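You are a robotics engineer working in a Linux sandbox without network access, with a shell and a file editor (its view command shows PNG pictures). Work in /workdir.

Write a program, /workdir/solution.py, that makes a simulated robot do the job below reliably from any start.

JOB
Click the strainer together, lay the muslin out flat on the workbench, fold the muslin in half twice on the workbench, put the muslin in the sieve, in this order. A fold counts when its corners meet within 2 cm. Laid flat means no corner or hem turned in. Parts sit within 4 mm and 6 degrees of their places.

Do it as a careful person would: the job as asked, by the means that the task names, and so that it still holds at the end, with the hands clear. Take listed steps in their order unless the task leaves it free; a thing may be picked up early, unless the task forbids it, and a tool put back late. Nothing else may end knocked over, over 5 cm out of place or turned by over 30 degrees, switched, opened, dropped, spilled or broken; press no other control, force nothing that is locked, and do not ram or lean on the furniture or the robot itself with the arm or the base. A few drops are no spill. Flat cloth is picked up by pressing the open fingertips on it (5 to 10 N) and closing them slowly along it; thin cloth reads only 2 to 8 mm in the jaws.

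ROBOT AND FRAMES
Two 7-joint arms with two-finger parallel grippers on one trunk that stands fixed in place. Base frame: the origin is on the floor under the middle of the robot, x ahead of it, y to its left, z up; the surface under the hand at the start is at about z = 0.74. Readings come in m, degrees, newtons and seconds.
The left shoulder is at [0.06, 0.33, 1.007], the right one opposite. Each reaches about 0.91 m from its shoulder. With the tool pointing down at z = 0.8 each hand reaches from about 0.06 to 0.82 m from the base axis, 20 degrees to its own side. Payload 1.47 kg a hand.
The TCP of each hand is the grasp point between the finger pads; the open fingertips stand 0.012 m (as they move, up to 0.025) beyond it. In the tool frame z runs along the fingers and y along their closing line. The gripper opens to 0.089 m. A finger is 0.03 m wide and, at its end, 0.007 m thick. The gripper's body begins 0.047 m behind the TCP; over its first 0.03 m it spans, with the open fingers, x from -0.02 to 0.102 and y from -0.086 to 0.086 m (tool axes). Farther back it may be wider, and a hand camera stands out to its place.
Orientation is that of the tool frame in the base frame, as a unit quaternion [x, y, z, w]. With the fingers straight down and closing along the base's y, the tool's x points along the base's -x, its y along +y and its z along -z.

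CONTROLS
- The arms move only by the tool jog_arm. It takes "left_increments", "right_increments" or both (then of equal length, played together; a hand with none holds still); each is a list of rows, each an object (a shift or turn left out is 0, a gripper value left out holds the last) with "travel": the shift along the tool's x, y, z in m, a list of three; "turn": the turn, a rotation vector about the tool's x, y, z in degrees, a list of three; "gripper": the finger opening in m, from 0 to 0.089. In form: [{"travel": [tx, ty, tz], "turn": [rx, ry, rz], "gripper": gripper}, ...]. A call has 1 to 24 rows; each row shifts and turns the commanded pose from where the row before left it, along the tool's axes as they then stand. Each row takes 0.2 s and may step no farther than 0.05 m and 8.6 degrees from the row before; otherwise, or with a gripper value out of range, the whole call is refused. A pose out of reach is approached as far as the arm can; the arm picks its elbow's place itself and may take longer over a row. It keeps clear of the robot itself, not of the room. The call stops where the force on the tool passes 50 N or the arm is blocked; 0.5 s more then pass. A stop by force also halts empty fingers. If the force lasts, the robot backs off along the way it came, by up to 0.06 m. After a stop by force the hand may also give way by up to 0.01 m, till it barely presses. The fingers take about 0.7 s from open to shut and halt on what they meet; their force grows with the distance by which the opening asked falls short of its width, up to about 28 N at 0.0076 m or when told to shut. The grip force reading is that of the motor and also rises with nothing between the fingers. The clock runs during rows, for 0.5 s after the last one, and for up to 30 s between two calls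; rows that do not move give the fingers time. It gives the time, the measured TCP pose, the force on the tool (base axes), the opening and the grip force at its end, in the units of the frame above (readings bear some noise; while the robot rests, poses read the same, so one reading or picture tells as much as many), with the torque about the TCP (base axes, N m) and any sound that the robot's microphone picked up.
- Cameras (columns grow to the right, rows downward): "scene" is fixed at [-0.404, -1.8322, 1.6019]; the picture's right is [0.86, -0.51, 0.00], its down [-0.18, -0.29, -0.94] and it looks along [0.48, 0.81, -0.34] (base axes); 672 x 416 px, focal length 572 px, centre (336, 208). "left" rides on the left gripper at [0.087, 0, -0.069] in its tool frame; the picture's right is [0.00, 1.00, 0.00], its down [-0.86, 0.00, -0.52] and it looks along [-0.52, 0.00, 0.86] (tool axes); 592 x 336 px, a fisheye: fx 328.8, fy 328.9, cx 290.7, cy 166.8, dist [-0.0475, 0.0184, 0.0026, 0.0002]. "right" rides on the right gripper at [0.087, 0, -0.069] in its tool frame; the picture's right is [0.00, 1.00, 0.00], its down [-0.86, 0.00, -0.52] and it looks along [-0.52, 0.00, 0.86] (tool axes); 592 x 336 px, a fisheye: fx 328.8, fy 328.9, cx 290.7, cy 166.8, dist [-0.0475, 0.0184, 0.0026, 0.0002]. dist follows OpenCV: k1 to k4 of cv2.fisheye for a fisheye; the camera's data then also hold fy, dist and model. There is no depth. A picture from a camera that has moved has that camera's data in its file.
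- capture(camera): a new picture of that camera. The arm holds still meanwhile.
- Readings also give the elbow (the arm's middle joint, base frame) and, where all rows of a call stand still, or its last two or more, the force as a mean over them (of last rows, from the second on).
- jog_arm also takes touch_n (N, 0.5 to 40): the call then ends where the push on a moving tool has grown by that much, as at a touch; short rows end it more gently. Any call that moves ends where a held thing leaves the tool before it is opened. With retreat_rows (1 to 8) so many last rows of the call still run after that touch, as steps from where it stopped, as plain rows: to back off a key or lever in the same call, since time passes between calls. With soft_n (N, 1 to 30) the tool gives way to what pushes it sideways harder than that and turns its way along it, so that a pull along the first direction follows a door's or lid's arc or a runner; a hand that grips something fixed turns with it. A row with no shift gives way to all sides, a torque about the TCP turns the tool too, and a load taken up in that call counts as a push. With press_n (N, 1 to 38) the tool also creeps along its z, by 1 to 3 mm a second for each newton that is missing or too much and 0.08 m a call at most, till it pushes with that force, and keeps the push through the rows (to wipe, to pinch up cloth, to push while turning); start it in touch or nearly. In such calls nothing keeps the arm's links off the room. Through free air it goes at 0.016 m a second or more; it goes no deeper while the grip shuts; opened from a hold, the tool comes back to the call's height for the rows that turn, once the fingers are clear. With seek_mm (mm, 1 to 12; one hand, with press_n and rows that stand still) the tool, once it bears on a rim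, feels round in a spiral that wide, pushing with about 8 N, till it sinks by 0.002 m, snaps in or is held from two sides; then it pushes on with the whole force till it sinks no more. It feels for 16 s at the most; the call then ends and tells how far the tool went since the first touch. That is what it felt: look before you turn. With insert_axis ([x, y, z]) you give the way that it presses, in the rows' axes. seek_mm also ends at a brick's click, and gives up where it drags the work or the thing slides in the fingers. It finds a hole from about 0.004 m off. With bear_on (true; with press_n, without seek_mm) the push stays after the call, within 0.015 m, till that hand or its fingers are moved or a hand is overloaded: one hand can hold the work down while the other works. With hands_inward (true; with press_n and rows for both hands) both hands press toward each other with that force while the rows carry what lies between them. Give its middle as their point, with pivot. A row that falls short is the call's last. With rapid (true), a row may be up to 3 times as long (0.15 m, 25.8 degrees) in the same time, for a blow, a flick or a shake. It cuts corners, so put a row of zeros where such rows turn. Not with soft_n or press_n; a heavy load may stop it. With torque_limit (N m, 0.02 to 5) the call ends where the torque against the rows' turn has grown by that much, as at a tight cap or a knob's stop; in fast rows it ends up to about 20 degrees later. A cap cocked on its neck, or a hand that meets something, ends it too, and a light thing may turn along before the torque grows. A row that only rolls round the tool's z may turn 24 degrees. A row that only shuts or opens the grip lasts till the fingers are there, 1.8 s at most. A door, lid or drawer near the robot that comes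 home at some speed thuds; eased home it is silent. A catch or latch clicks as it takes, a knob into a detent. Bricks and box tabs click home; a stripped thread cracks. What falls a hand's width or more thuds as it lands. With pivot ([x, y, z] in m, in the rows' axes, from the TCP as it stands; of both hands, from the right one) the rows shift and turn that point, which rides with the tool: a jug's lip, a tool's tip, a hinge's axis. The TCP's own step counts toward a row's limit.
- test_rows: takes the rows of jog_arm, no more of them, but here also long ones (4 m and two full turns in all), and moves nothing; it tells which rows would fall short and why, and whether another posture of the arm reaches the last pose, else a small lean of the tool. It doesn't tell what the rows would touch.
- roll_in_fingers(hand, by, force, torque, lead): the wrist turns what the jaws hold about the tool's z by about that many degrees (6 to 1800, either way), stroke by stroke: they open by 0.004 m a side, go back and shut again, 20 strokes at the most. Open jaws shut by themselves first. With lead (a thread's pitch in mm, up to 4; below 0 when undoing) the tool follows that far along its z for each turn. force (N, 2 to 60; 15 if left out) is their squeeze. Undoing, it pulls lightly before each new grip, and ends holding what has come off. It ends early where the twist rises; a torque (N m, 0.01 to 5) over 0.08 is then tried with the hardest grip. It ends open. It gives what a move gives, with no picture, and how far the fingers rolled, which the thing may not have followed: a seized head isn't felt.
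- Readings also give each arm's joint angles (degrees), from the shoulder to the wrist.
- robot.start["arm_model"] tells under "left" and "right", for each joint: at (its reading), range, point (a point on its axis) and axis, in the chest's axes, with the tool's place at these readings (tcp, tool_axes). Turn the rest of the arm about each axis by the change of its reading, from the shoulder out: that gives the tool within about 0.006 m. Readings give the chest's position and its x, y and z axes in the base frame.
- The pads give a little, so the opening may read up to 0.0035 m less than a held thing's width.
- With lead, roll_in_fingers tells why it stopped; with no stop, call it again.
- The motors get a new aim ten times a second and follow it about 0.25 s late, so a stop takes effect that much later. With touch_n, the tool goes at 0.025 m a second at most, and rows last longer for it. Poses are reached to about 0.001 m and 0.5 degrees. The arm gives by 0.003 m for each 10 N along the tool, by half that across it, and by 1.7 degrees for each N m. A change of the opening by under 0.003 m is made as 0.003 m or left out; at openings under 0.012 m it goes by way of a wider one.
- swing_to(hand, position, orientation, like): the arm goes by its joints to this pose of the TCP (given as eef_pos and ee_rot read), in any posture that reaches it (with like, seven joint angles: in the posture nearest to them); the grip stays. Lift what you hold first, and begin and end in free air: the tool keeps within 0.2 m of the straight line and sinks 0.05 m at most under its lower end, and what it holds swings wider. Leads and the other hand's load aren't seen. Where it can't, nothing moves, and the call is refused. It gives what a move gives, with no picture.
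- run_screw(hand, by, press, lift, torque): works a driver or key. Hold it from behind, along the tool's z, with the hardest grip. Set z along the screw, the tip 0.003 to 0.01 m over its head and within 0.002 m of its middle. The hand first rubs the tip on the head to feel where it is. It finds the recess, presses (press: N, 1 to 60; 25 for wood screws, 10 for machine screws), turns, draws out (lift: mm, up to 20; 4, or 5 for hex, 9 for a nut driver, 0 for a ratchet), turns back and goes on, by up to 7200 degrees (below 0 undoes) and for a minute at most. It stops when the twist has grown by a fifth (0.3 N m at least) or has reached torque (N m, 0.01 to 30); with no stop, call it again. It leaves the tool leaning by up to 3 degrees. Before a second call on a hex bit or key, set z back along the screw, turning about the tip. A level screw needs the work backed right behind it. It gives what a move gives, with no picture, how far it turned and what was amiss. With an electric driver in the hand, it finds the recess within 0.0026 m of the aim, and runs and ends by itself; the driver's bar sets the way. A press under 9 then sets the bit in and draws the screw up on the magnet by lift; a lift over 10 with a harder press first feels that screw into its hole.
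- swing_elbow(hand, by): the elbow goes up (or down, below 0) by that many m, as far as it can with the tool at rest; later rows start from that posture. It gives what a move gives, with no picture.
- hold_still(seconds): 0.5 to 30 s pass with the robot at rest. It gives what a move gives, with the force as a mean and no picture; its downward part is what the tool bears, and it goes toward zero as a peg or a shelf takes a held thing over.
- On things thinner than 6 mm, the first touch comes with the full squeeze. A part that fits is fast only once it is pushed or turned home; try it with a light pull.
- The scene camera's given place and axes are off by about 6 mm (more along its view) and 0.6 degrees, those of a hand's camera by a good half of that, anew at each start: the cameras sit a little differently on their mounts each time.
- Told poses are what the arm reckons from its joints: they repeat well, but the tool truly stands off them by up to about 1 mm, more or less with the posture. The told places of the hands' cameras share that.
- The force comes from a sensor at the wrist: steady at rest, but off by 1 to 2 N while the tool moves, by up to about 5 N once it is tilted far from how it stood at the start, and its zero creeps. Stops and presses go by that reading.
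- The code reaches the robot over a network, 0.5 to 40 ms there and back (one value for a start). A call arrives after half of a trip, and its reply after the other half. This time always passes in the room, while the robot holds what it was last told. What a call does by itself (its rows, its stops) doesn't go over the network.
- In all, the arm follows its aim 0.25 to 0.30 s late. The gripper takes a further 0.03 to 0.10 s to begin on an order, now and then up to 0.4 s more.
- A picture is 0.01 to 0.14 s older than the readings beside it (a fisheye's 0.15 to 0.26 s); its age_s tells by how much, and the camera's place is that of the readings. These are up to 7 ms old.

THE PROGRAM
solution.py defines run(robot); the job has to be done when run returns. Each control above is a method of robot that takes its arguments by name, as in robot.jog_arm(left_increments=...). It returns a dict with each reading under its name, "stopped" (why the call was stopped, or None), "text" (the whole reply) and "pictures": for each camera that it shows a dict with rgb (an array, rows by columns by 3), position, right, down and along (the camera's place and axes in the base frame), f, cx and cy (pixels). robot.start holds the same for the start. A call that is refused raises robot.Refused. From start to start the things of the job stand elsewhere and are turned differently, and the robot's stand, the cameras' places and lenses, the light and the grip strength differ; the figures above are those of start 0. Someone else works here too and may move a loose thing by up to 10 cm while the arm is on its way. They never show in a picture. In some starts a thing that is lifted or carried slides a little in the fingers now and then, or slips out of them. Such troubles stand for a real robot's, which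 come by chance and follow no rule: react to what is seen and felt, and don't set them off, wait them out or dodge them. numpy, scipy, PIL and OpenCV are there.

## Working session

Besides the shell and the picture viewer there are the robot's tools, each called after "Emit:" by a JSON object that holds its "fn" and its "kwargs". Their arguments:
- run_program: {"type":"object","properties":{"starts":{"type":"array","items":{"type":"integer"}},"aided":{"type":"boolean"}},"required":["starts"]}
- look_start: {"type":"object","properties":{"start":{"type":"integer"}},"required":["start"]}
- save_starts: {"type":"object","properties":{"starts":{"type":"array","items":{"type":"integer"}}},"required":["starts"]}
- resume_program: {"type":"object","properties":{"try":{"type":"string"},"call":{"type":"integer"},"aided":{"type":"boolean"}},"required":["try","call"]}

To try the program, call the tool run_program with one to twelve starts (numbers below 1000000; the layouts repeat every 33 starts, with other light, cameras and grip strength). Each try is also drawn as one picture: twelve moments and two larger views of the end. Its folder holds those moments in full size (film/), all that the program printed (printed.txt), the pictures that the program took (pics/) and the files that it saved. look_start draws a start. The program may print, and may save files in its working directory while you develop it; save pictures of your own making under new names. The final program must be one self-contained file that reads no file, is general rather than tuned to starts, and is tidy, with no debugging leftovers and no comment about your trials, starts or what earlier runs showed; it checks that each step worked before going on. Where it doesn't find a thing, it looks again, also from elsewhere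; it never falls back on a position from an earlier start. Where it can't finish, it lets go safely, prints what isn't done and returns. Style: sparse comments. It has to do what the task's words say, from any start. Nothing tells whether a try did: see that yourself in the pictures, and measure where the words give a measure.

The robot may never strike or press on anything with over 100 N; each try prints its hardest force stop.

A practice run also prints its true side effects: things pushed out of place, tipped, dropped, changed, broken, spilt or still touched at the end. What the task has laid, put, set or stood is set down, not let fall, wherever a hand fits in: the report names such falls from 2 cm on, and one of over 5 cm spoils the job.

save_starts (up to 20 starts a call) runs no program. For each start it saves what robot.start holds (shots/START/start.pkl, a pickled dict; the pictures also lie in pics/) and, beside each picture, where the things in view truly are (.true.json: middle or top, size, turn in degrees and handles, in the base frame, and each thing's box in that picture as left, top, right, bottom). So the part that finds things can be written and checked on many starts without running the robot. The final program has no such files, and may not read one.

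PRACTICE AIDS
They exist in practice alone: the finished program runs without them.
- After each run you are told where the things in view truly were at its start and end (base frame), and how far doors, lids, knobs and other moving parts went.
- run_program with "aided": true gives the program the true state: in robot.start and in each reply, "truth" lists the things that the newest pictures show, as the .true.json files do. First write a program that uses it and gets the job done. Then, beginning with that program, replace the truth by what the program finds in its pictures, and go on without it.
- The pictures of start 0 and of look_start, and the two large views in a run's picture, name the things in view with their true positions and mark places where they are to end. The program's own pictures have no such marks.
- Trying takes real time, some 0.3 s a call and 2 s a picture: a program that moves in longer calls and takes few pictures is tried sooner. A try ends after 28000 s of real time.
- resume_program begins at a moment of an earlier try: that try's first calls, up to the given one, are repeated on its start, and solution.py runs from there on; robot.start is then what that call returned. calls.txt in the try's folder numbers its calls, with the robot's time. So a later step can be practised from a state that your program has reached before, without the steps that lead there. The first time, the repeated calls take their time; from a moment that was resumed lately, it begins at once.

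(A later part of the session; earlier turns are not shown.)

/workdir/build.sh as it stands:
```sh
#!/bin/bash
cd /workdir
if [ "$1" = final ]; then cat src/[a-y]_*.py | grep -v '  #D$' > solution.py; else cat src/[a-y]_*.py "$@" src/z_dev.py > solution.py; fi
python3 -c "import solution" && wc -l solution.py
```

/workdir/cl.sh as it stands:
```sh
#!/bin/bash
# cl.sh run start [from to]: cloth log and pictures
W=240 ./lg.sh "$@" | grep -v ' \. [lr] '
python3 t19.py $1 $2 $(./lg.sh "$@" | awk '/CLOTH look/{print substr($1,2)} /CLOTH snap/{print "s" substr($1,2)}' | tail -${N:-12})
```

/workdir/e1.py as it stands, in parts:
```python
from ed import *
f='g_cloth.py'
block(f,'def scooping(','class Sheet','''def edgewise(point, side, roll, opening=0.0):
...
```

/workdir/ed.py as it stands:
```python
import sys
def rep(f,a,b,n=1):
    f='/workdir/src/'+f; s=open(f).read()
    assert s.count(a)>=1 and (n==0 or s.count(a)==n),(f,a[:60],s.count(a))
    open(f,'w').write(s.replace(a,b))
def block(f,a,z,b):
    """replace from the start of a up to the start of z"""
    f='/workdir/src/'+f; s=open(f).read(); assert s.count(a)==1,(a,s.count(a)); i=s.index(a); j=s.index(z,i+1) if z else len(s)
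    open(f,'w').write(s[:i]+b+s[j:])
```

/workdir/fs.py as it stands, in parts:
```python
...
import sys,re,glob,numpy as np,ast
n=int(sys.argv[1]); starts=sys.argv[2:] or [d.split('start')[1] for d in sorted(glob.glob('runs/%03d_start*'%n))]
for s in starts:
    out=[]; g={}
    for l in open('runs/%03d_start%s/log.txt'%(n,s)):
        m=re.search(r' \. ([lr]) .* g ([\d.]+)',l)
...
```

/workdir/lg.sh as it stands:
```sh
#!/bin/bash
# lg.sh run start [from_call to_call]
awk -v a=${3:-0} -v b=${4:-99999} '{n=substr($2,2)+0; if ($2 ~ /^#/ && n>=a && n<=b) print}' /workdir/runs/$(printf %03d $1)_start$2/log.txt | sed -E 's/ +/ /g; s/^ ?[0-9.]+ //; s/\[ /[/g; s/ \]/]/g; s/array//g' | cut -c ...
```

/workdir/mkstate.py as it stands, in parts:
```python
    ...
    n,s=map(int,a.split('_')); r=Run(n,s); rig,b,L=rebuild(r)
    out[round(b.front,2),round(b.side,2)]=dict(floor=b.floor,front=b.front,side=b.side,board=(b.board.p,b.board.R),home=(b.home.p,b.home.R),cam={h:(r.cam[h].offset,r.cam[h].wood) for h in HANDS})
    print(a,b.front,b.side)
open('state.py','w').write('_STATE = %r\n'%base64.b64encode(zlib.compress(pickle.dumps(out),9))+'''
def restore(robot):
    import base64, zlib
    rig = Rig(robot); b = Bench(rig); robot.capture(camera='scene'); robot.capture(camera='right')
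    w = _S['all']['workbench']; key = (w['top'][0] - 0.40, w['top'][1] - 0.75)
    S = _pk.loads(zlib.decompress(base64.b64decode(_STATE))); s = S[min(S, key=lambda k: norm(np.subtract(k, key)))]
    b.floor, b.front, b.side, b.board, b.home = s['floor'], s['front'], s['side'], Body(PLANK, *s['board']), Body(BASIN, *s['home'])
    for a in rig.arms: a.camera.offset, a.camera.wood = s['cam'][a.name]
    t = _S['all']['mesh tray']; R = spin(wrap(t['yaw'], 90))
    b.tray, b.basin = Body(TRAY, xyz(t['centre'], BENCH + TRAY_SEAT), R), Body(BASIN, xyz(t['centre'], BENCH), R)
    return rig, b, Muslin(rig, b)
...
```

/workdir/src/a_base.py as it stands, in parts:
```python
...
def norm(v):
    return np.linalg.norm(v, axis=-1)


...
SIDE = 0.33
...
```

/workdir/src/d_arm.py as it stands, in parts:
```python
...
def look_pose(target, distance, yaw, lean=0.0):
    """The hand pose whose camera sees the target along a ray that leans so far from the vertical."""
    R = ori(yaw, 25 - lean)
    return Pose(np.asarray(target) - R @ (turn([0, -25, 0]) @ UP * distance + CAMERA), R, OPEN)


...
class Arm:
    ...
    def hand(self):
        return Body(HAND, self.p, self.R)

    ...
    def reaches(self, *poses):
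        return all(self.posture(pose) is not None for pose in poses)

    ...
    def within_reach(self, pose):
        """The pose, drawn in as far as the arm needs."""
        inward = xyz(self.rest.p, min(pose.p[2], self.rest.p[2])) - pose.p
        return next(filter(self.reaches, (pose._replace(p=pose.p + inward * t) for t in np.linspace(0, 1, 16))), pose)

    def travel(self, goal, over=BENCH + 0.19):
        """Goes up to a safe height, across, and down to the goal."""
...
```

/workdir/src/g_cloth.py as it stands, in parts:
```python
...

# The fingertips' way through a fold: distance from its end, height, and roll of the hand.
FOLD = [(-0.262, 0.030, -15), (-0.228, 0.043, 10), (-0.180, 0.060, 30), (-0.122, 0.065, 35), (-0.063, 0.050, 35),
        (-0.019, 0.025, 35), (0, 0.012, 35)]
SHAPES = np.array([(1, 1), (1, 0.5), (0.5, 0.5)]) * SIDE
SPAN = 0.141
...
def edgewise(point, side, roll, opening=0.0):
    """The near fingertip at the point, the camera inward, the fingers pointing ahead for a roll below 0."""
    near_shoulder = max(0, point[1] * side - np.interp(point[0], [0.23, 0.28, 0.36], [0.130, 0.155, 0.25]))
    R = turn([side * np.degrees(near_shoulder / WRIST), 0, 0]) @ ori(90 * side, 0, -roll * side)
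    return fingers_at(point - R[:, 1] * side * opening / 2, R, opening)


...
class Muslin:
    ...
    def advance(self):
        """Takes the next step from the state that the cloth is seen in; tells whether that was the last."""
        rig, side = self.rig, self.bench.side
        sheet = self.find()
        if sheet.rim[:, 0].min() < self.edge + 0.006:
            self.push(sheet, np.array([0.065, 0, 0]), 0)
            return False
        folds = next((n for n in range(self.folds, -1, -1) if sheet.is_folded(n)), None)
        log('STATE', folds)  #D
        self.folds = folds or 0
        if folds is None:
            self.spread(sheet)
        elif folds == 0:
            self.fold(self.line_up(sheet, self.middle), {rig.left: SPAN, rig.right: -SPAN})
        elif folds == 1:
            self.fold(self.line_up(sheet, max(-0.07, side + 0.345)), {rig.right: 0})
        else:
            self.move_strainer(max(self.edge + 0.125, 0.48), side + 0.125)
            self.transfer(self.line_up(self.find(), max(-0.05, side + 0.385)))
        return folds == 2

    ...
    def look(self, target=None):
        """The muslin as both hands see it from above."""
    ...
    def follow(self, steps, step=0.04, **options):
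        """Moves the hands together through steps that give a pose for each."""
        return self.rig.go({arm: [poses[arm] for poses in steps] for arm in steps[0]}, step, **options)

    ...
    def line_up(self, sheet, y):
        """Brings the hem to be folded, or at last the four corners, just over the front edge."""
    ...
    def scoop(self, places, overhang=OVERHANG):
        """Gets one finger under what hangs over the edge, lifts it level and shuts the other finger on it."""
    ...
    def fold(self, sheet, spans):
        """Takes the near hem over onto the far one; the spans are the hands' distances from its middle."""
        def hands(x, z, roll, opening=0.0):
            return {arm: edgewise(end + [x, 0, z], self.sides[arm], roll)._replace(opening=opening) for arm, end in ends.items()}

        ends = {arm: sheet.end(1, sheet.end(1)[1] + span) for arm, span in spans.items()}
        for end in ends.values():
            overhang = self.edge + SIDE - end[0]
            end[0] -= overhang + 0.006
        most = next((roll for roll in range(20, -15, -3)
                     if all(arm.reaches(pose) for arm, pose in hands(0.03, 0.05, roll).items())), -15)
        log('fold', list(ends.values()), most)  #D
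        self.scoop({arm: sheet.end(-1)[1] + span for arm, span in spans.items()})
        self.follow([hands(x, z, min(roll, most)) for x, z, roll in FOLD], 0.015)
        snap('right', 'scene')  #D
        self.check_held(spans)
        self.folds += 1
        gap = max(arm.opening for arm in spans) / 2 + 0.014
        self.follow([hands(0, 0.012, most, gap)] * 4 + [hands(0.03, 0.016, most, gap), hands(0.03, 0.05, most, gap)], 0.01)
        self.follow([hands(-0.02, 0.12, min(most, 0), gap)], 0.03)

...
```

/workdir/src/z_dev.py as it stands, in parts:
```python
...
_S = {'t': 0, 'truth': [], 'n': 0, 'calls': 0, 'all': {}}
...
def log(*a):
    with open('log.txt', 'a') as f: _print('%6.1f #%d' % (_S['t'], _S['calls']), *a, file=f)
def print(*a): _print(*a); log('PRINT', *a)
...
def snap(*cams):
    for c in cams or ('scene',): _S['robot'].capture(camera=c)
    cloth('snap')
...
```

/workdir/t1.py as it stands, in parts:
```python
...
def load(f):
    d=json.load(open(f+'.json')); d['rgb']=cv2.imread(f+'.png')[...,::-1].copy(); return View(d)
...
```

```bash
cd /workdir; python3 - <<'E'
s=open('mkstate.py').read()
s=s.replace("out[round(b.front,2),round(b.side,2)]","out[float(b.front),float(b.side),float(b.board.p[0]),float(b.board.p[1])]")
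s=s.replace("key = (w['top'][0] - 0.40, w['top'][1] - 0.75)","key = (w['top'][0] - 0.40, w['top'][1] - 0.75, *_S['all']['strainer board']['centre'][:2])")
open('mkstate.py','w').write(s)
from ed import *
block('g_cloth.py',"# The fingertips' way","SHAPES =",'''# The fingertips' way through each fold: distance from its end, height, and roll of the hand.
FOLDS = [[(-0.255, 0.048, -15), (-0.200, 0.107, -5), (-0.145, 0.152, 5), (-0.100, 0.140, 15), (-0.052, 0.110, 20),
          (-0.015, 0.060, 20), (0, 0.012, 20)],
         [(-0.262, 0.030, -15), (-0.228, 0.043, 10), (-0.180, 0.060, 20), (-0.122, 0.065, 20), (-0.063, 0.050, 20),
          (-0.019, 0.025, 20), (0, 0.012, 20)]]
''')
rep('g_cloth.py',"for x, z, roll in FOLD]","for x, z, roll in FOLDS[self.folds]]")
E
time python3 mkstate.py 53_12 53_14 53_15 53_16 53_18 53_20 53_9 53_7 53_32
cat > x5.py <<'E'
def run(robot):
    rig, b, m = restore(robot)
    m.fold(m.line_up(m.look(), m.middle), {rig.left: SPAN, rig.right: -SPAN})
    m.look()
E
./build.sh state.py x5.py
```

```text
53_12 0.281094372935464 -0.39980597709691307
53_14 0.27952301813224534 -0.400585003936499
53_15 0.27968170843410234 -0.5480370210096381
53_16 0.2801474862128465 -0.3486108712341241
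53_18 0.37992113905677616 -0.4981919584969904
53_20 0.37874990123807706 -0.49780160160921055
53_9 0.23026739004542252 -0.4478342199462218
53_7 0.22802555766859858 -0.4476633064443572
53_32 0.2302274545217527 -0.34844343239197334
1853 solution.py
real	0m56.797s
user	0m53.253s
sys	0m2.133s
```

Emit:
{"fn": "resume_program", "kwargs": {"try": "053_start12", "call": 401, "aided": true}}

```text
start 12: the program ran to its end; ended at 697 s after 2 calls; force stops 0; side effects: none; picture: runs/054_start12/film.png
truly, at the start (base frame, m): catch basin middle [0.419, -0.261, 0.758], turned -84.0 degrees; mesh tray middle [0.564, 0.269, 0.769], turned -99.0 degrees; drain plug middle [0.293, 0.352, 0.753], turned 94.0 degrees; stand leg middle [0.425, 0.453, 0.79], turned 41.0 degrees; stand leg middle [0.473, 0.457, 0.79], turned -19.0 degrees; stand leg middle [0.373, 0.542, 0.781], turned 126.0 degrees; stand leg middle [0.375, 0.43, 0.79], turned -6.0 degrees; muslin middle [0.661, -0.238, 0.759], its own corners [[0.753, -0.175, 0.741], [0.717, -0.287, 0.741], [0.668, -0.389, 0.752], [0.53, -0.171, 0.742]], 35% lying open; workbench top [0.68, 0.35, 0.74], turned -90.0 degrees; sieve top [0.564, 0.269, 0.764], turned -99.0 degrees; strainer board middle [0.505, 0.405, 0.751], turned -90.0 degrees
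truly, at the end (base frame, m): catch basin middle [0.385, -0.328, 0.758], turned -90.0 degrees; mesh tray middle [0.385, -0.329, 0.84], turned -90.0 degrees; drain plug middle [0.386, -0.328, 0.763], turned -43.0 degrees; stand leg middle [0.467, -0.41, 0.787], turned -20.0 degrees; stand leg middle [0.304, -0.246, 0.787], turned -80.0 degrees; stand leg middle [0.468, -0.246, 0.787], turned 52.0 degrees; stand leg middle [0.303, -0.41, 0.787], turned -81.0 degrees; muslin middle [0.434, -0.001, 0.741], its own corners [[0.6, 0.167, 0.741], [0.597, -0.161, 0.741], [0.266, -0.17, 0.738], [0.267, 0.163, 0.737]], 98% lying open; workbench top [0.68, 0.35, 0.74], turned -90.0 degrees; sieve top [0.385, -0.329, 0.835], turned -90.0 degrees
EXC KeyError('strainer board')
```

```bash
cd /workdir; ls runs | tail -2
```

```text
053_start9
054_start12
```

```bash
cd /workdir; python3 - <<'E'
s=open('mkstate.py').read()
s=s.replace("out={}","out=pickle.load(open('tmp/states.pkl','rb')) if os.path.exists('tmp/states.pkl') else {}")
s=s.replace("out[float(b.front),float(b.side),float(b.board.p[0]),float(b.board.p[1])]","out[s]")
s=s.replace("open('state.py','w')","pickle.dump(out,open('tmp/states.pkl','wb'))\nopen('state.py','w')")
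i=s.index("    w = _S['all']['workbench']"); j=s.index("\n",i)
s=s[:i]+s[j+1:]
s=s.replace("s = S[min(S, key=lambda k: norm(np.subtract(k, key)))]","s = S[START]")
open('mkstate.py','w').write(s)
import base64,zlib,pickle
ns={}; exec(open('state.py').readline(),ns); S=pickle.loads(zlib.decompress(base64.b64decode(ns['_STATE'])))
pickle.dump(dict(zip([12,14,15,16,18,20,9,7,32],S.values())),open('tmp/states.pkl','wb'))
E
python3 mkstate.py
cat > xb.sh <<'E'
#!/bin/bash
# xb.sh start file [python overrides]
cd /workdir; printf 'START = %s\n%s\n' "$1" "$3" > tmp/over.py; ./build.sh state.py $2 tmp/over.py
E
chmod +x xb.sh; ./xb.sh 12 x5.py
```

```text
1854 solution.py
```

Emit:
{"fn": "resume_program", "kwargs": {"try": "053_start12", "call": 401, "aided": true}}

```text
start 12: the program ran to its end; ended at 732 s after 26 calls; force stops 0; side effects: none; picture: runs/055_start12/film.png
truly, at the start (base frame, m): catch basin middle [0.419, -0.261, 0.758], turned -84.0 degrees; mesh tray middle [0.564, 0.269, 0.769], turned -99.0 degrees; drain plug middle [0.293, 0.352, 0.753], turned 94.0 degrees; stand leg middle [0.425, 0.453, 0.79], turned 41.0 degrees; stand leg middle [0.473, 0.457, 0.79], turned -19.0 degrees; stand leg middle [0.373, 0.542, 0.781], turned 126.0 degrees; stand leg middle [0.375, 0.43, 0.79], turned -6.0 degrees; muslin middle [0.661, -0.238, 0.759], its own corners [[0.753, -0.175, 0.741], [0.717, -0.287, 0.741], [0.668, -0.389, 0.752], [0.53, -0.171, 0.742]], 35% lying open; workbench top [0.68, 0.35, 0.74], turned -90.0 degrees; sieve top [0.564, 0.269, 0.764], turned -99.0 degrees; strainer board middle [0.505, 0.405, 0.751], turned -90.0 degrees
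truly, at the end (base frame, m): catch basin middle [0.385, -0.328, 0.758], turned -90.0 degrees; mesh tray middle [0.385, -0.329, 0.84], turned -90.0 degrees; stand leg middle [0.304, -0.246, 0.787], turned -80.0 degrees; stand leg middle [0.468, -0.246, 0.787], turned 52.0 degrees; muslin middle [0.52, 0.0, 0.741], its own corners [[0.6, 0.167, 0.741], [0.591, -0.164, 0.741], [0.597, -0.164, 0.749], [0.6, 0.165, 0.742]], 49% lying open; workbench top [0.68, 0.35, 0.74], turned -90.0 degrees; sieve top [0.385, -0.329, 0.835], turned -90.0 degrees
```

```bash
cd /workdir; ./cl.sh 55 12
```

```text
#7 CLOTH look [0.442 -0.002] [0.34 0.316] yaw -90.0 area 0.963 [0. 4. 0. 13.] [[600, 167, 741], [597, -161, 741], [266, -170, 738], [267, 163, 737]] top 0.746 open 0.98 sides [328 331 333 333]
#7 line up [-0.0007 -0.0014 0.] 0.0
#7 fold [([0.5797, 0.143 , 0.74]), ([0.5737, -0.139 , 0.74])] 20
#15 CLOTH snap [[600, 167, 741], [597, -161, 741], [273, -166, 762], [273, 159, 762]] top 0.762 open 0.97 sides [328 325 325 328]
#19 CLOTH snap [[600, 167, 741], [591, -164, 741], [579, -164, 766], [586, 164, 765]] top 0.766 open 0.49 sides [331 28 328 28]
#26 CLOTH look [0.515 -0.001] [0.338 0.168] yaw 89.6 area 0.513 [6. 5. 4. 3.] [[600, 167, 741], [591, -164, 741], [597, -164, 749], [600, 165, 742]] top 0.749 open 0.49 sides [331 10 329 2]
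#26 END wall 61 cpu 1
```

View /workdir/tmp/a.png

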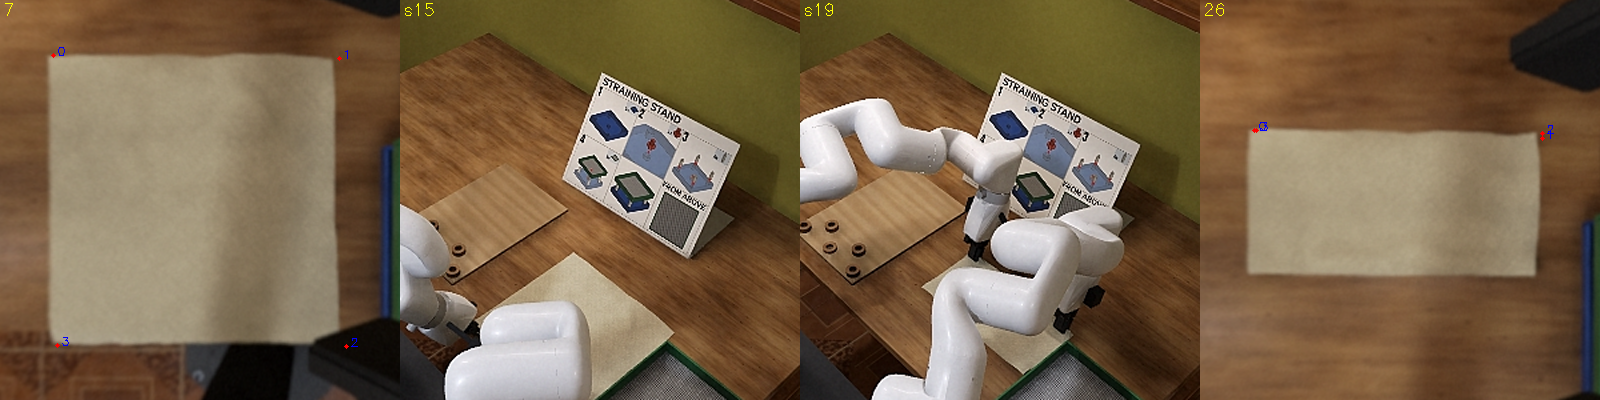

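```bash
cd /workdir; for s in 15 16 9 20 14; do echo == $s; W=260 ./lg.sh 53 $s | grep -E 'CLOTH|STATE| fold ' | awk '/STATE 1/{f=1} f{print} /STATE 2/{exit}' | tail -6 | head -5 | sed -E 's/ sides.*//; s/yaw.*\. ?\] \[\[/[[/'; done; tail -3 runs/055_start12/calls.txt | cut -c1-200
```

```text
== 15
#353 CLOTH look [0.441 -0.068] [0.316 0.166] [[266, 12, 737], [592, 13, 741], [597, 9, 741], [269, 8, 739]] top 0.756 open 0.5
#353 fold [([0.5796, -0.067 , 0.74])] 20
#360 CLOTH snap [[262, 9, 742], [592, 13, 741], [597, 9, 741], [267, 7, 752]] top 0.765 open 0.5
#364 CLOTH snap [[598, 13, 750], [599, 14, 741], [607, 11, 741], [600, 8, 753]] top 0.78 open 0.25
#371 CLOTH look [0.523 -0.066] [0.166 0.164] [[599, 14, 745], [599, 14, 741], [607, 11, 741], [603, 10, 743]] top 0.772 open 0.25
== 16
#505 CLOTH look [0.441 -0.007] [0.314 0.166] [[268, 75, 740], [589, 73, 741], [593, 69, 741], [272, 61, 740]] top 0.757 open 0.49
#505 fold [([0.5728, -0.009 , 0.74])] 20
#512 CLOTH snap [[264, 72, 741], [589, 73, 741], [593, 69, 741], [269, 59, 752]] top 0.765 open 0.49
#516 CLOTH snap [[593, 67, 750], [596, 74, 741], [600, 71, 741], [594, 54, 755]] top 0.777 open 0.26
#523 CLOTH look [0.519 -0.008] [0.169 0.169] [[593, 69, 743], [596, 74, 741], [600, 71, 741], [597, 56, 744]] top 0.773 open 0.25
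== 9
#395 CLOTH look [0.393 -0.067] [0.32 0.17] [[219, 16, 739], [545, 15, 741], [547, 12, 742], [221, 5, 741]] top 0.757 open 0.51
#395 fold [([0.5278, -0.065 , 0.74])] 20
#402 CLOTH snap [[216, 14, 744], [545, 15, 741], [547, 12, 742], [217, 2, 748]] top 0.761 open 0.5
#406 CLOTH snap [[542, 18, 753], [556, 17, 741], [558, 14, 742], [545, 6, 757]] top 0.779 open 0.26
#413 CLOTH look [0.479 -0.065] [0.169 0.168] [[542, 16, 742], [556, 17, 741], [558, 14, 742], [548, 5, 744]] top 0.777 open 0.27
== 20
#369 CLOTH look [0.539 -0.065] [0.319 0.169] [[368, 16, 739], [691, 16, 741], [691, 13, 742], [368, 6, 740]] top 0.757 open 0.5
#369 fold [([0.6767, -0.065 , 0.74])] 2
#376 CLOTH snap [[365, 15, 744], [691, 16, 741], [691, 13, 742], [365, 3, 747]] top 0.762 open 0.5
#380 CLOTH snap [[694, 15, 754], [706, 8, 741], [706, 5, 742], [708, -7, 752]] top 0.773 open 0.26
#387 CLOTH look [0.625 -0.068] [0.168 0.166] [[698, 16, 741], [706, 8, 741], [706, 5, 742], [711, -5, 743]] top 0.771 open 0.26
== 14
#354 CLOTH look [0.442 -0.055] [0.32 0.168] [[263, 23, 734], [591, 28, 741], [598, 29, 741], [272, 29, 742]] top 0.753 open 0.5
#354 fold [([0.5845, -0.051 , 0.74])] 20
#361 CLOTH snap [[261, 22, 754], [591, 28, 741], [598, 29, 741], [270, 27, 751]] top 0.764 open 0.5
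#365 CLOTH snap [[598, 28, 754], [592, 28, 741], [599, 29, 742], [535, -36, 742]] top 0.769 open 0.26
#372 CLOTH look [0.519 -0.052] [0.171 0.17] [[599, 29, 743], [592, 28, 741], [599, 29, 741], [534, -36, 742]] top 0.763 open 0.26
425 732.2 s hold_still
426 732.2 s capture
427 732.2 s capture
```

```bash
cd /workdir; cat > x6.py <<'E'
OFF = 0.025
PATH = None
class M(Muslin):
    def fold(self, sheet, spans):
        def hands(x, z, roll, opening=0.0):
            return {arm: edgewise(end + [x, 0, z], self.sides[arm], roll)._replace(opening=opening) for arm, end in ends.items()}
        ends = {arm: sheet.end(1, sheet.end(1)[1] + span) for arm, span in spans.items()}
        for end in ends.values():
            overhang = self.edge + SIDE - end[0]
            end[0] -= overhang + 0.006
        most = next((roll for roll in range(MOST, -15, -3) if all(arm.reaches(pose) for arm, pose in hands(0.03, 0.05, roll).items())), -15)
        self.scoop({arm: sheet.end(-1)[1] + span for arm, span in spans.items()})
        L = self.rig.left
        L.travel(L.within_reach(look_pose(end + [-0.10, 0.02, 0.04], 0.36, 90, -45)))
        for x, z, roll in PATH or FOLDS[1]:
            self.follow([hands(x, z, min(roll, most))], 0.015); snap('left')
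        self.folds += 1
        gap = max(arm.opening for arm in spans) / 2 + 0.014
        self.follow([hands(0, 0.012, most, gap)] * 4 + [hands(0.03, 0.016, most, gap), hands(0.03, 0.05, most, gap)], 0.01)
        self.follow([hands(-0.02, 0.12, min(most, 0), gap)], 0.03); snap('left')
MOST = 20
def run(robot):
    rig, b, m = restore(robot); m = M(rig, b); m.folds = 1; m.turned = TURNED
    m.fold(m.line_up(m.look(), max(-0.07, b.side + 0.345)), {rig.right: OFF})
    m.look()
TURNED = 0
E
cat > sn.py <<'E'
# sn.py run start : raw pictures at snaps
import sys,re,glob,pickle,cv2,numpy as np
rows=[]
for a in sys.argv[1:]:
    d=glob.glob('runs/%03d_start*'%int(a))[0] if '_' not in a else 'runs/%03d_start%s'%(int(a.split('_')[0]),a.split('_')[1]); ims=[]
    for l in open(d+'/log.txt'):
        if 'CLOTH' in l: print(re.sub(r'yaw.*\. ?\] \[\[','[[',re.sub(r' sides.*','',l.strip()))[6:])
        if 'CLOTH snap' in l:
            n=int(l.split()[1][1:]); f=glob.glob(d+'/cap_%03d_*'%n)[0]
            if 'scene' in f: continue
            im=np.array(pickle.load(open(f,'rb'))[0]['rgb'])[...,::-1].astype(np.uint8)[10:260,126:456]
            im=cv2.resize(im,(400,303),interpolation=cv2.INTER_CUBIC); cv2.putText(im,'%s:%d'%(a,n),(3,15),0,0.55,(0,255,255),1); ims.append(im)
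    while len(ims)%4: ims.append(ims[0]*0)
    rows+=[np.hstack(ims[i:i+4]) for i in range(0,len(ims),4)]
cv2.imwrite('tmp/a.png',np.vstack(rows))
E
python3 - <<'E'
from ed import *
rep('g_cloth.py',"(-0.145, 0.152, 5), (-0.100, 0.140, 15)","(-0.145, 0.147, 5), (-0.100, 0.138, 15)")
E
./xb.sh 12 x6.py
```

```text
1876 solution.py
```

Emit:
{"fn": "resume_program", "kwargs": {"try": "055_start12", "call": 427, "aided": true}}

```text
start 12: the program ran to its end; ended at 807 s after 59 calls; force stops 0; side effects: none; picture: runs/056_start12/film.png
truly, at the start (base frame, m): catch basin middle [0.419, -0.261, 0.758], turned -84.0 degrees; mesh tray middle [0.564, 0.269, 0.769], turned -99.0 degrees; drain plug middle [0.293, 0.352, 0.753], turned 94.0 degrees; stand leg middle [0.425, 0.453, 0.79], turned 41.0 degrees; stand leg middle [0.473, 0.457, 0.79], turned -19.0 degrees; stand leg middle [0.373, 0.542, 0.781], turned 126.0 degrees; stand leg middle [0.375, 0.43, 0.79], turned -6.0 degrees; muslin middle [0.661, -0.238, 0.759], its own corners [[0.753, -0.175, 0.741], [0.717, -0.287, 0.741], [0.668, -0.389, 0.752], [0.53, -0.171, 0.742]], 35% lying open; workbench top [0.68, 0.35, 0.74], turned -90.0 degrees; sieve top [0.564, 0.269, 0.764], turned -99.0 degrees; strainer board middle [0.505, 0.405, 0.751], turned -90.0 degrees
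truly, at the end (base frame, m): catch basin middle [0.385, -0.328, 0.758], turned -90.0 degrees; mesh tray middle [0.385, -0.329, 0.84], turned -90.0 degrees; stand leg middle [0.304, -0.246, 0.787], turned -80.0 degrees; stand leg middle [0.468, -0.246, 0.787], turned 52.0 degrees; muslin middle [0.527, -0.046, 0.743], its own corners [[0.599, 0.033, 0.744], [0.607, 0.028, 0.741], [0.609, 0.035, 0.742], [0.605, 0.029, 0.743]], 26% lying open; workbench top [0.68, 0.35, 0.74], turned -90.0 degrees; sieve top [0.385, -0.329, 0.835], turned -90.0 degrees
```

```bash
cd /workdir; python3 sn.py 56
```

```text
#7 CLOTH look [ 0.515 -0.001] [0.338 0.168] [[600, 167, 741], [591, -164, 741], [597, -164, 749], [600, 165, 742]] top 0.749 open 0.49
#18 CLOTH look [0.483 0.005] [0.334 0.166] [[321, 88, 741], [647, 82, 741], [647, 89, 748], [322, 87, 742]] top 0.749 open 0.52
#29 CLOTH look [ 0.442 -0.053] [0.316 0.17 ] [[270, 31, 740], [594, 29, 741], [594, 35, 748], [272, 30, 741]] top 0.748 open 0.51
#36 CLOTH snap [[270, 29, 751], [594, 29, 741], [595, 35, 748], [272, 27, 757]] top 0.763 open 0.5
#39 CLOTH snap [[314, 33, 777], [594, 29, 741], [595, 35, 748], [315, 30, 783]] top 0.785 open 0.46
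#41 CLOTH snap [[357, 32, 787], [594, 29, 741], [595, 35, 748], [363, 29, 794]] top 0.798 open 0.43
#43 CLOTH snap [[407, 33, 804], [595, 29, 741], [595, 35, 748], [410, 31, 809]] top 0.814 open 0.38
#45 CLOTH snap [[468, 30, 809], [595, 29, 741], [595, 35, 748], [469, 28, 814]] top 0.82 open 0.33
#47 CLOTH snap [[525, 32, 795], [595, 29, 741], [595, 35, 747], [527, 29, 799]] top 0.804 open 0.28
#49 CLOTH snap [[571, 33, 771], [595, 29, 741], [596, 35, 746], [573, 30, 775]] top 0.781 open 0.26
#51 CLOTH snap [[595, 31, 757], [607, 28, 741], [609, 35, 742], [597, 27, 761]] top 0.768 open 0.26
#54 CLOTH snap [[599, 33, 744], [607, 28, 741], [609, 35, 742], [605, 29, 743]] top 0.756 open 0.26
#59 CLOTH look [ 0.525 -0.05 ] [0.17  0.168] [[599, 33, 744], [607, 28, 741], [609, 35, 742], [605, 29, 743]] top 0.756 open 0.26
```

View /workdir/tmp/a.png

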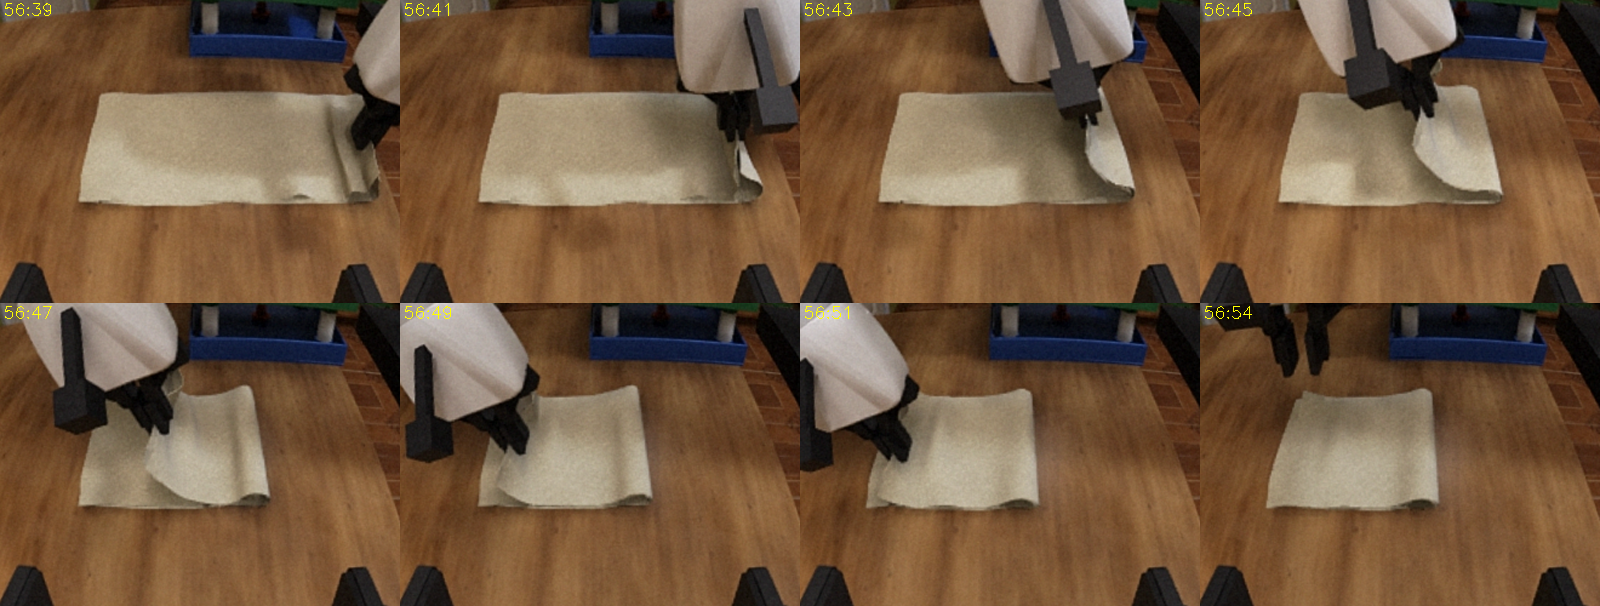

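```bash
cd /workdir; ./xb.sh 12 x6.py 'TURNED=90; PATH=[(-0.262, 0.030, -15), (-0.2, 0.06, 18), (-0.122, 0.090, 20), (-0.063, 0.095, 20), (-0.02, 0.07, 20), (-0.004, 0.04,20), (0, 0.012,20)]'
```

```text
1876 solution.py
```

Emit:
{"fn": "resume_program", "kwargs": {"try": "056_start12", "call": 456, "aided": true}}

```text
start 12: the program ran to its end; ended at 810 s after 37 calls; force stops 0; side effects: none; picture: runs/057_start12/film.png
truly, at the start (base frame, m): catch basin middle [0.419, -0.261, 0.758], turned -84.0 degrees; mesh tray middle [0.564, 0.269, 0.769], turned -99.0 degrees; drain plug middle [0.293, 0.352, 0.753], turned 94.0 degrees; stand leg middle [0.425, 0.453, 0.79], turned 41.0 degrees; stand leg middle [0.473, 0.457, 0.79], turned -19.0 degrees; stand leg middle [0.373, 0.542, 0.781], turned 126.0 degrees; stand leg middle [0.375, 0.43, 0.79], turned -6.0 degrees; muslin middle [0.661, -0.238, 0.759], its own corners [[0.753, -0.175, 0.741], [0.717, -0.287, 0.741], [0.668, -0.389, 0.752], [0.53, -0.171, 0.742]], 35% lying open; workbench top [0.68, 0.35, 0.74], turned -90.0 degrees; sieve top [0.564, 0.269, 0.764], turned -99.0 degrees; strainer board middle [0.505, 0.405, 0.751], turned -90.0 degrees
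truly, at the end (base frame, m): catch basin middle [0.385, -0.328, 0.758], turned -90.0 degrees; mesh tray middle [0.385, -0.329, 0.84], turned -90.0 degrees; stand leg middle [0.304, -0.246, 0.787], turned -80.0 degrees; stand leg middle [0.468, -0.246, 0.787], turned 52.0 degrees; muslin middle [0.523, -0.046, 0.743], its own corners [[0.599, 0.035, 0.744], [0.595, 0.029, 0.741], [0.596, 0.036, 0.741], [0.605, 0.032, 0.743]], 27% lying open; workbench top [0.68, 0.35, 0.74], turned -90.0 degrees; sieve top [0.385, -0.329, 0.835], turned -90.0 degrees
```

```bash
cd /workdir; python3 sn.py 57
```

```text
#7 CLOTH look [ 0.442 -0.052] [0.317 0.168] [[270, 31, 740], [594, 29, 741], [594, 35, 748], [272, 30, 741]] top 0.748 open 0.51
#14 CLOTH snap [[270, 30, 753], [594, 29, 741], [595, 35, 748], [272, 28, 756]] top 0.763 open 0.5
#17 CLOTH snap [[304, 32, 778], [594, 29, 741], [595, 35, 748], [317, 31, 782]] top 0.785 open 0.46
#19 CLOTH snap [[389, 31, 804], [595, 29, 741], [595, 35, 748], [391, 29, 807]] top 0.823 open 0.4
#21 CLOTH snap [[470, 31, 833], [595, 29, 741], [595, 35, 747], [471, 29, 836]] top 0.843 open 0.32
#23 CLOTH snap [[529, 31, 837], [595, 29, 741], [595, 35, 747], [531, 29, 840]] top 0.849 open 0.28
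#25 CLOTH snap [[572, 30, 813], [595, 29, 741], [595, 35, 747], [572, 28, 815]] top 0.823 open 0.25
#27 CLOTH snap [[585, 33, 785], [595, 29, 741], [595, 35, 747], [587, 30, 787]] top 0.794 open 0.25
#29 CLOTH snap [[595, 32, 759], [595, 29, 741], [596, 36, 742], [598, 27, 760]] top 0.769 open 0.26
#32 CLOTH snap [[599, 35, 744], [595, 29, 741], [596, 36, 741], [605, 32, 743]] top 0.755 open 0.27
#37 CLOTH look [ 0.52  -0.051] [0.171 0.169] [[599, 35, 744], [595, 29, 741], [596, 36, 741], [605, 32, 743]] top 0.755 open 0.27
```

View /workdir/tmp/a.png

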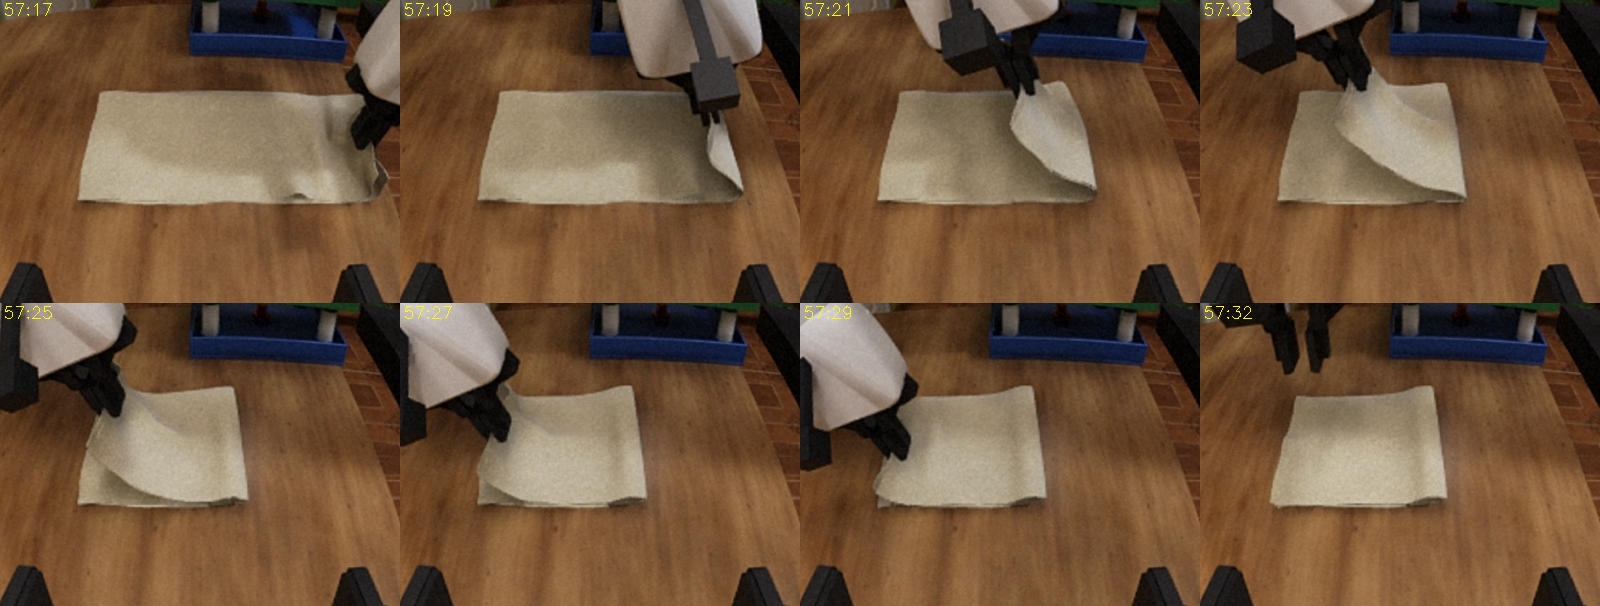

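```bash
cd /workdir; python3 - <<'E'
from ed import *
rep('g_cloth.py','''         [(-0.262, 0.030, -15), (-0.228, 0.043, 10), (-0.180, 0.060, 20), (-0.122, 0.065, 20), (-0.063, 0.050, 20),
          (-0.019, 0.025, 20), (0, 0.012, 20)]]''','''         [(-0.262, 0.030, -15), (-0.200, 0.060, 18), (-0.122, 0.090, 20), (-0.066, 0.095, 20), (-0.024, 0.070, 20),
          (-0.008, 0.040, 20), (-0.005, 0.012, 20)]]''')
rep('g_cloth.py',"self.follow([hands(0, 0.012, most, gap)] * 4 +","self.follow([hands(*path[-1][:2], most, gap)] * 4 +")
rep('g_cloth.py',"        self.follow([hands(x, z, min(roll, most)) for x, z, roll in FOLDS[self.folds]], 0.015)","        path = FOLDS[self.folds]\n        self.follow([hands(x, z, min(roll, most)) for x, z, roll in path], 0.015)")
rep('g_cloth.py',"{rig.right: 0})","{rig.right: 0.025})")
E
for s in 12 14 15 16 18 20 32 7 9; do echo == $s $(./lg.sh 53 $s | grep -o 'front [0-9.]*' | cut -c1-12); W=260 ./lg.sh 53 $s | grep -E 'CLOTH| hem ' | awk '/ hem /{if(!f){print p; print}; f=1} f&&/snap/{print; exit} {p=$0}' | sed -E 's/ top.*//; s/look.*\. ?\] \[\[/[[/'; done; python3 t19.py 53 32 267 s288 r287 307; ./lg.sh 53 32 268 290 | cut -c1-130
```

```text
== 12 front 0.2813
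#357 CLOTH [[698, -41, 741], [729, -112, 741], [409, -178, 741], [430, 155, 741]]
#357 hem [0.426 0.152 0.74] [0.408 -0.178 0.74] -3.122130462115706 0.2217374220372354
#376 CLOTH snap [[583, 52, 741], [596, -137, 741], [274, -162, 761], [275, 158, 760]]
== 14 front 0.2811
#269 CLOTH [[688, -24, 741], [722, -97, 741], [442, -187, 741], [408, 147, 741]]
#269 hem [0.412 0.146 0.74] [0.446 -0.186 0.74] 5.847255441273205 0.16979694653248859
#288 CLOTH snap [[573, 53, 741], [592, -144, 741], [272, -170, 764], [269, 151, 768]]
== 15 front 0.2800
#268 CLOTH [[660, -101, 741], [679, -194, 742], [374, -233, 741], [416, 99, 741]]
#268 hem [0.42 0.098 0.74] [0.378 -0.232 0.74] -7.253194612725338 0.16105526990495608
#287 CLOTH snap [[580, 43, 741], [591, -200, 741], [272, -221, 768], [267, 99, 770]]
== 16 front 0.2801
#420 CLOTH [[671, 30, 741], [712, -38, 741], [435, -142, 741], [408, 191, 741]]
#420 hem [0.412 0.192 0.74] [0.438 -0.14 0.74] 4.477879573849634 0.22691542636454096
#439 CLOTH snap [[583, 147, 741], [594, -89, 741], [271, -131, 763], [268, 188, 769]]
== 18 front 0.3805
#290 CLOTH [[763, -83, 741], [789, -147, 741], [500, -182, 741], [528, 149, 741]]
#290 hem [0.53 0.148 0.74] [0.502 -0.182 0.74] -4.849843901782833 0.26044615212193056
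#309 CLOTH snap [[649, 12, 741], [685, -78, 741], [372, -164, 763], [383, 149, 748]]
== 20 front 0.3787
#284 CLOTH [[768, -87, 741], [795, -153, 741], [470, -186, 741], [525, 144, 741]]
#284 hem [0.526 0.142 0.74] [0.472 -0.186 0.74] -9.348977589287301 0.18090828963845446
#303 CLOTH snap [[657, 12, 741], [684, -93, 741], [369, -162, 766], [363, 144, 767]]
== 32 front 0.2297
#267 CLOTH [[649, 7, 741], [685, -56, 741], [369, -143, 741], [375, 190, 742]]
#267 hem [0.376 0.188 0.74] [0.37 -0.142 0.74] -1.0416266760099688 0.24005239440145085
#286 CLOTH snap [[525, 90, 741], [544, -95, 741], [223, -125, 761], [223, 197, 736]]
== 7 front 0.2279
#268 CLOTH [[628, -51, 741], [653, -121, 741], [330, -174, 741], [370, 158, 742]]
#268 hem [0.37 0.154 0.74] [0.334 -0.172 0.74] -6.301608735234822 0.20548913401444244
#287 CLOTH snap [[519, 47, 741], [536, -133, 741], [227, -165, 747], [235, 151, 740]]
== 9 front 0.2300
#270 CLOTH [[630, -47, 741], [662, -117, 741], [340, -178, 741], [368, 158, 741]]
#270 hem [0.37 0.154 0.74] [0.344 -0.176 0.74] -4.504906863607033 0.17878710142044685
#289 CLOTH snap [[526, 48, 741], [539, -141, 741], [230, -167, 747], [221, 164, 736]]
#268 . l [0.4137 0.1422 0.9244] [33 -10 -5 135 -1 55 28] F [0.0, 0.2, 0.0] g 0.0 22.1 
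#268 . r [0.4081 -0.098 0.924] [58 -7 -24 132 -4 55 -53] F [-0.6, 0.5, 0.0] g 0.0 20.3 
#269 . l [0.4129 0.1429 0.8037] [33 4 -5 143 0 33 27] F [-0.2, -0.3, -0.2] g 0.0 23.0 
#269 . r [0.4098 -0.098 0.8047] [56 8 -22 139 5 34 -59] F [-0.3, 0.1, 0.0] g 0.0 20.0 
#270 . l [0.4138 0.1421 0.7793] [33 8 -4 143 1 29 26] F [-0.3, 0.2, -0.2] g 0.0 23.2 {'touch_n': 4}
#270 . r [0.4083 -0.0972 0.778] [58 12 -24 139 10 30 -63] F [-0.2, 0.4, -0.5] g 0.0 19.7 {'touch_n': 4}
#271 . l [0.4132 0.142 0.7656] [32 10 -4 144 1 26 26] F [-0.2, 0.2, -0.2] g 0.0 23.2 {'touch_n': 1.5}
#272 . r [0.4086 -0.0972 0.7659] [58 14 -23 139 12 28 -64] F [-0.3, 0.7, 0.2] g 0.0 20.1 {'touch_n': 1.5}
#273 . l [0.2563 0.1549 0.7655] [39 -12 3 171 1 20 41] F [1.4, 0.6, 4.4] g 0.0 22.3 {'press_n': 3}
#273 . r [0.2538 -0.083 0.7657] [68 -3 -16 161 -3 21 -36] F [0.6, -0.1, 2.4] g 0.0 20.3 {'press_n': 3}
#274 . l [0.2542 0.1563 0.8237] [39 -28 3 169 2 38 41] F [0.1, 0.3, -0.3] g 0.0 22.8 
#274 . r [0.2547 -0.0834 0.8244] [66 -16 -15 159 -7 36 -33] F [-0.1, 0.3, -0.4] g 0.0 20.2 
#275 . l [0.2544 0.1559 0.8898] [39 -38 3 163 2 55 40] F [-0.2, 0.0, -0.9] g 0.0 22.3 
#276 . l [0.2879 0.1908 0.9993] [36 -43 -3 148 -2 75 34] F [0.0, 0.6, -0.9] g 0.0 22.1 
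#277 . l [0.4193 0.3301 1.07] [0 -23 0 123 0 80 0] F [0.3, 0.2, -0.6] g 0.0 22.7 
#278 . r [0.2542 -0.0837 0.8901] [64 -26 -13 154 -7 51 -32] F [-0.1, -0.1, -0.4] g 0.0 20.1 
#279 . r [0.2878 -0.1331 0.9998] [61 -37 -16 143 -10 73 -39] F [-0.3, 0.1, -0.6] g 0.0 20.4 
#280 . r [0.4204 -0.3307 1.0697] [0 -23 0 123 0 80 0] F [0.0, 0.1, -0.7] g 0.0 19.7 
#281 . l [0.2458 0.1702 0.9132] [68 -54 2 172 -38 64 -6] F [0.1, 0.5, 0.0] g 0.0 22.9 
#282 . r [0.245 -0.1048 0.9147] [68 -44 2 169 -40 50 4] F [-0.2, -0.4, -0.3] g 0.0 20.0 
#283 . l [0.2566 0.1709 0.7517] [43 -7 12 172 -86 31 43] F [0.1, 0.1, -0.4] g 0.0848 0.1 
#283 . r [0.2559 -0.1047 0.7523] [46 -1 12 164 -94 27 58] F [-0.3, 0.4, -0.4] g 0.0852 0.0 
#284 . l [0.2164 0.1731 0.7693] [52 -19 17 178 -64 33 33] F [0.1, -0.1, -0.5] g 0.0 22.3 
#284 . r [0.2173 -0.1048 0.7697] [51 -10 17 170 -78 28 52] F [-0.3, 0.3, -0.5] g 0.0016 11.2 
#286 CLOTH snap [[525, 90, 741], [544, -95, 741], [223, -125, 761], [223, 197, 736]] top 0.764 open 0.75 sides [186 323 323 320]
#286 PRINT trying again: the muslin is not in the fingers
#287 . l [0.2164 0.1731 0.7693] [52 -19 17 178 -64 33 33] F [0.0, 0.2, -0.3] g 0.014 0.1 
#288 . l [0.2159 0.1731 0.8488] [70 -48 7 180 -37 54 5] F [0.0, 0.3, -0.7] g 0.014 0.1 
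#289 . r [0.2172 -0.1047 0.7662] [51 -9 17 169 -80 28 54] F [-0.5, 0.4, -0.5] g 0.0016 11.2 {'touch_n': 3}
#290 . r [0.2172 -0.1047 0.7662] [51 -9 17 169 -80 28 54] F [-0.5, 0.3, -0.5] g 0.0156 0.0 Traceback (most recent call last):
  File "/workdir/t19.py", line 10, in <module>
    p,st=pickle.load(open(r.files[int(a[1:])],'rb')); im=np.array(p['rgb'])[...,::-1].astype(np.uint8)
                          ~~~~~~~^^^^^^^^^^^^
KeyError: 288
```

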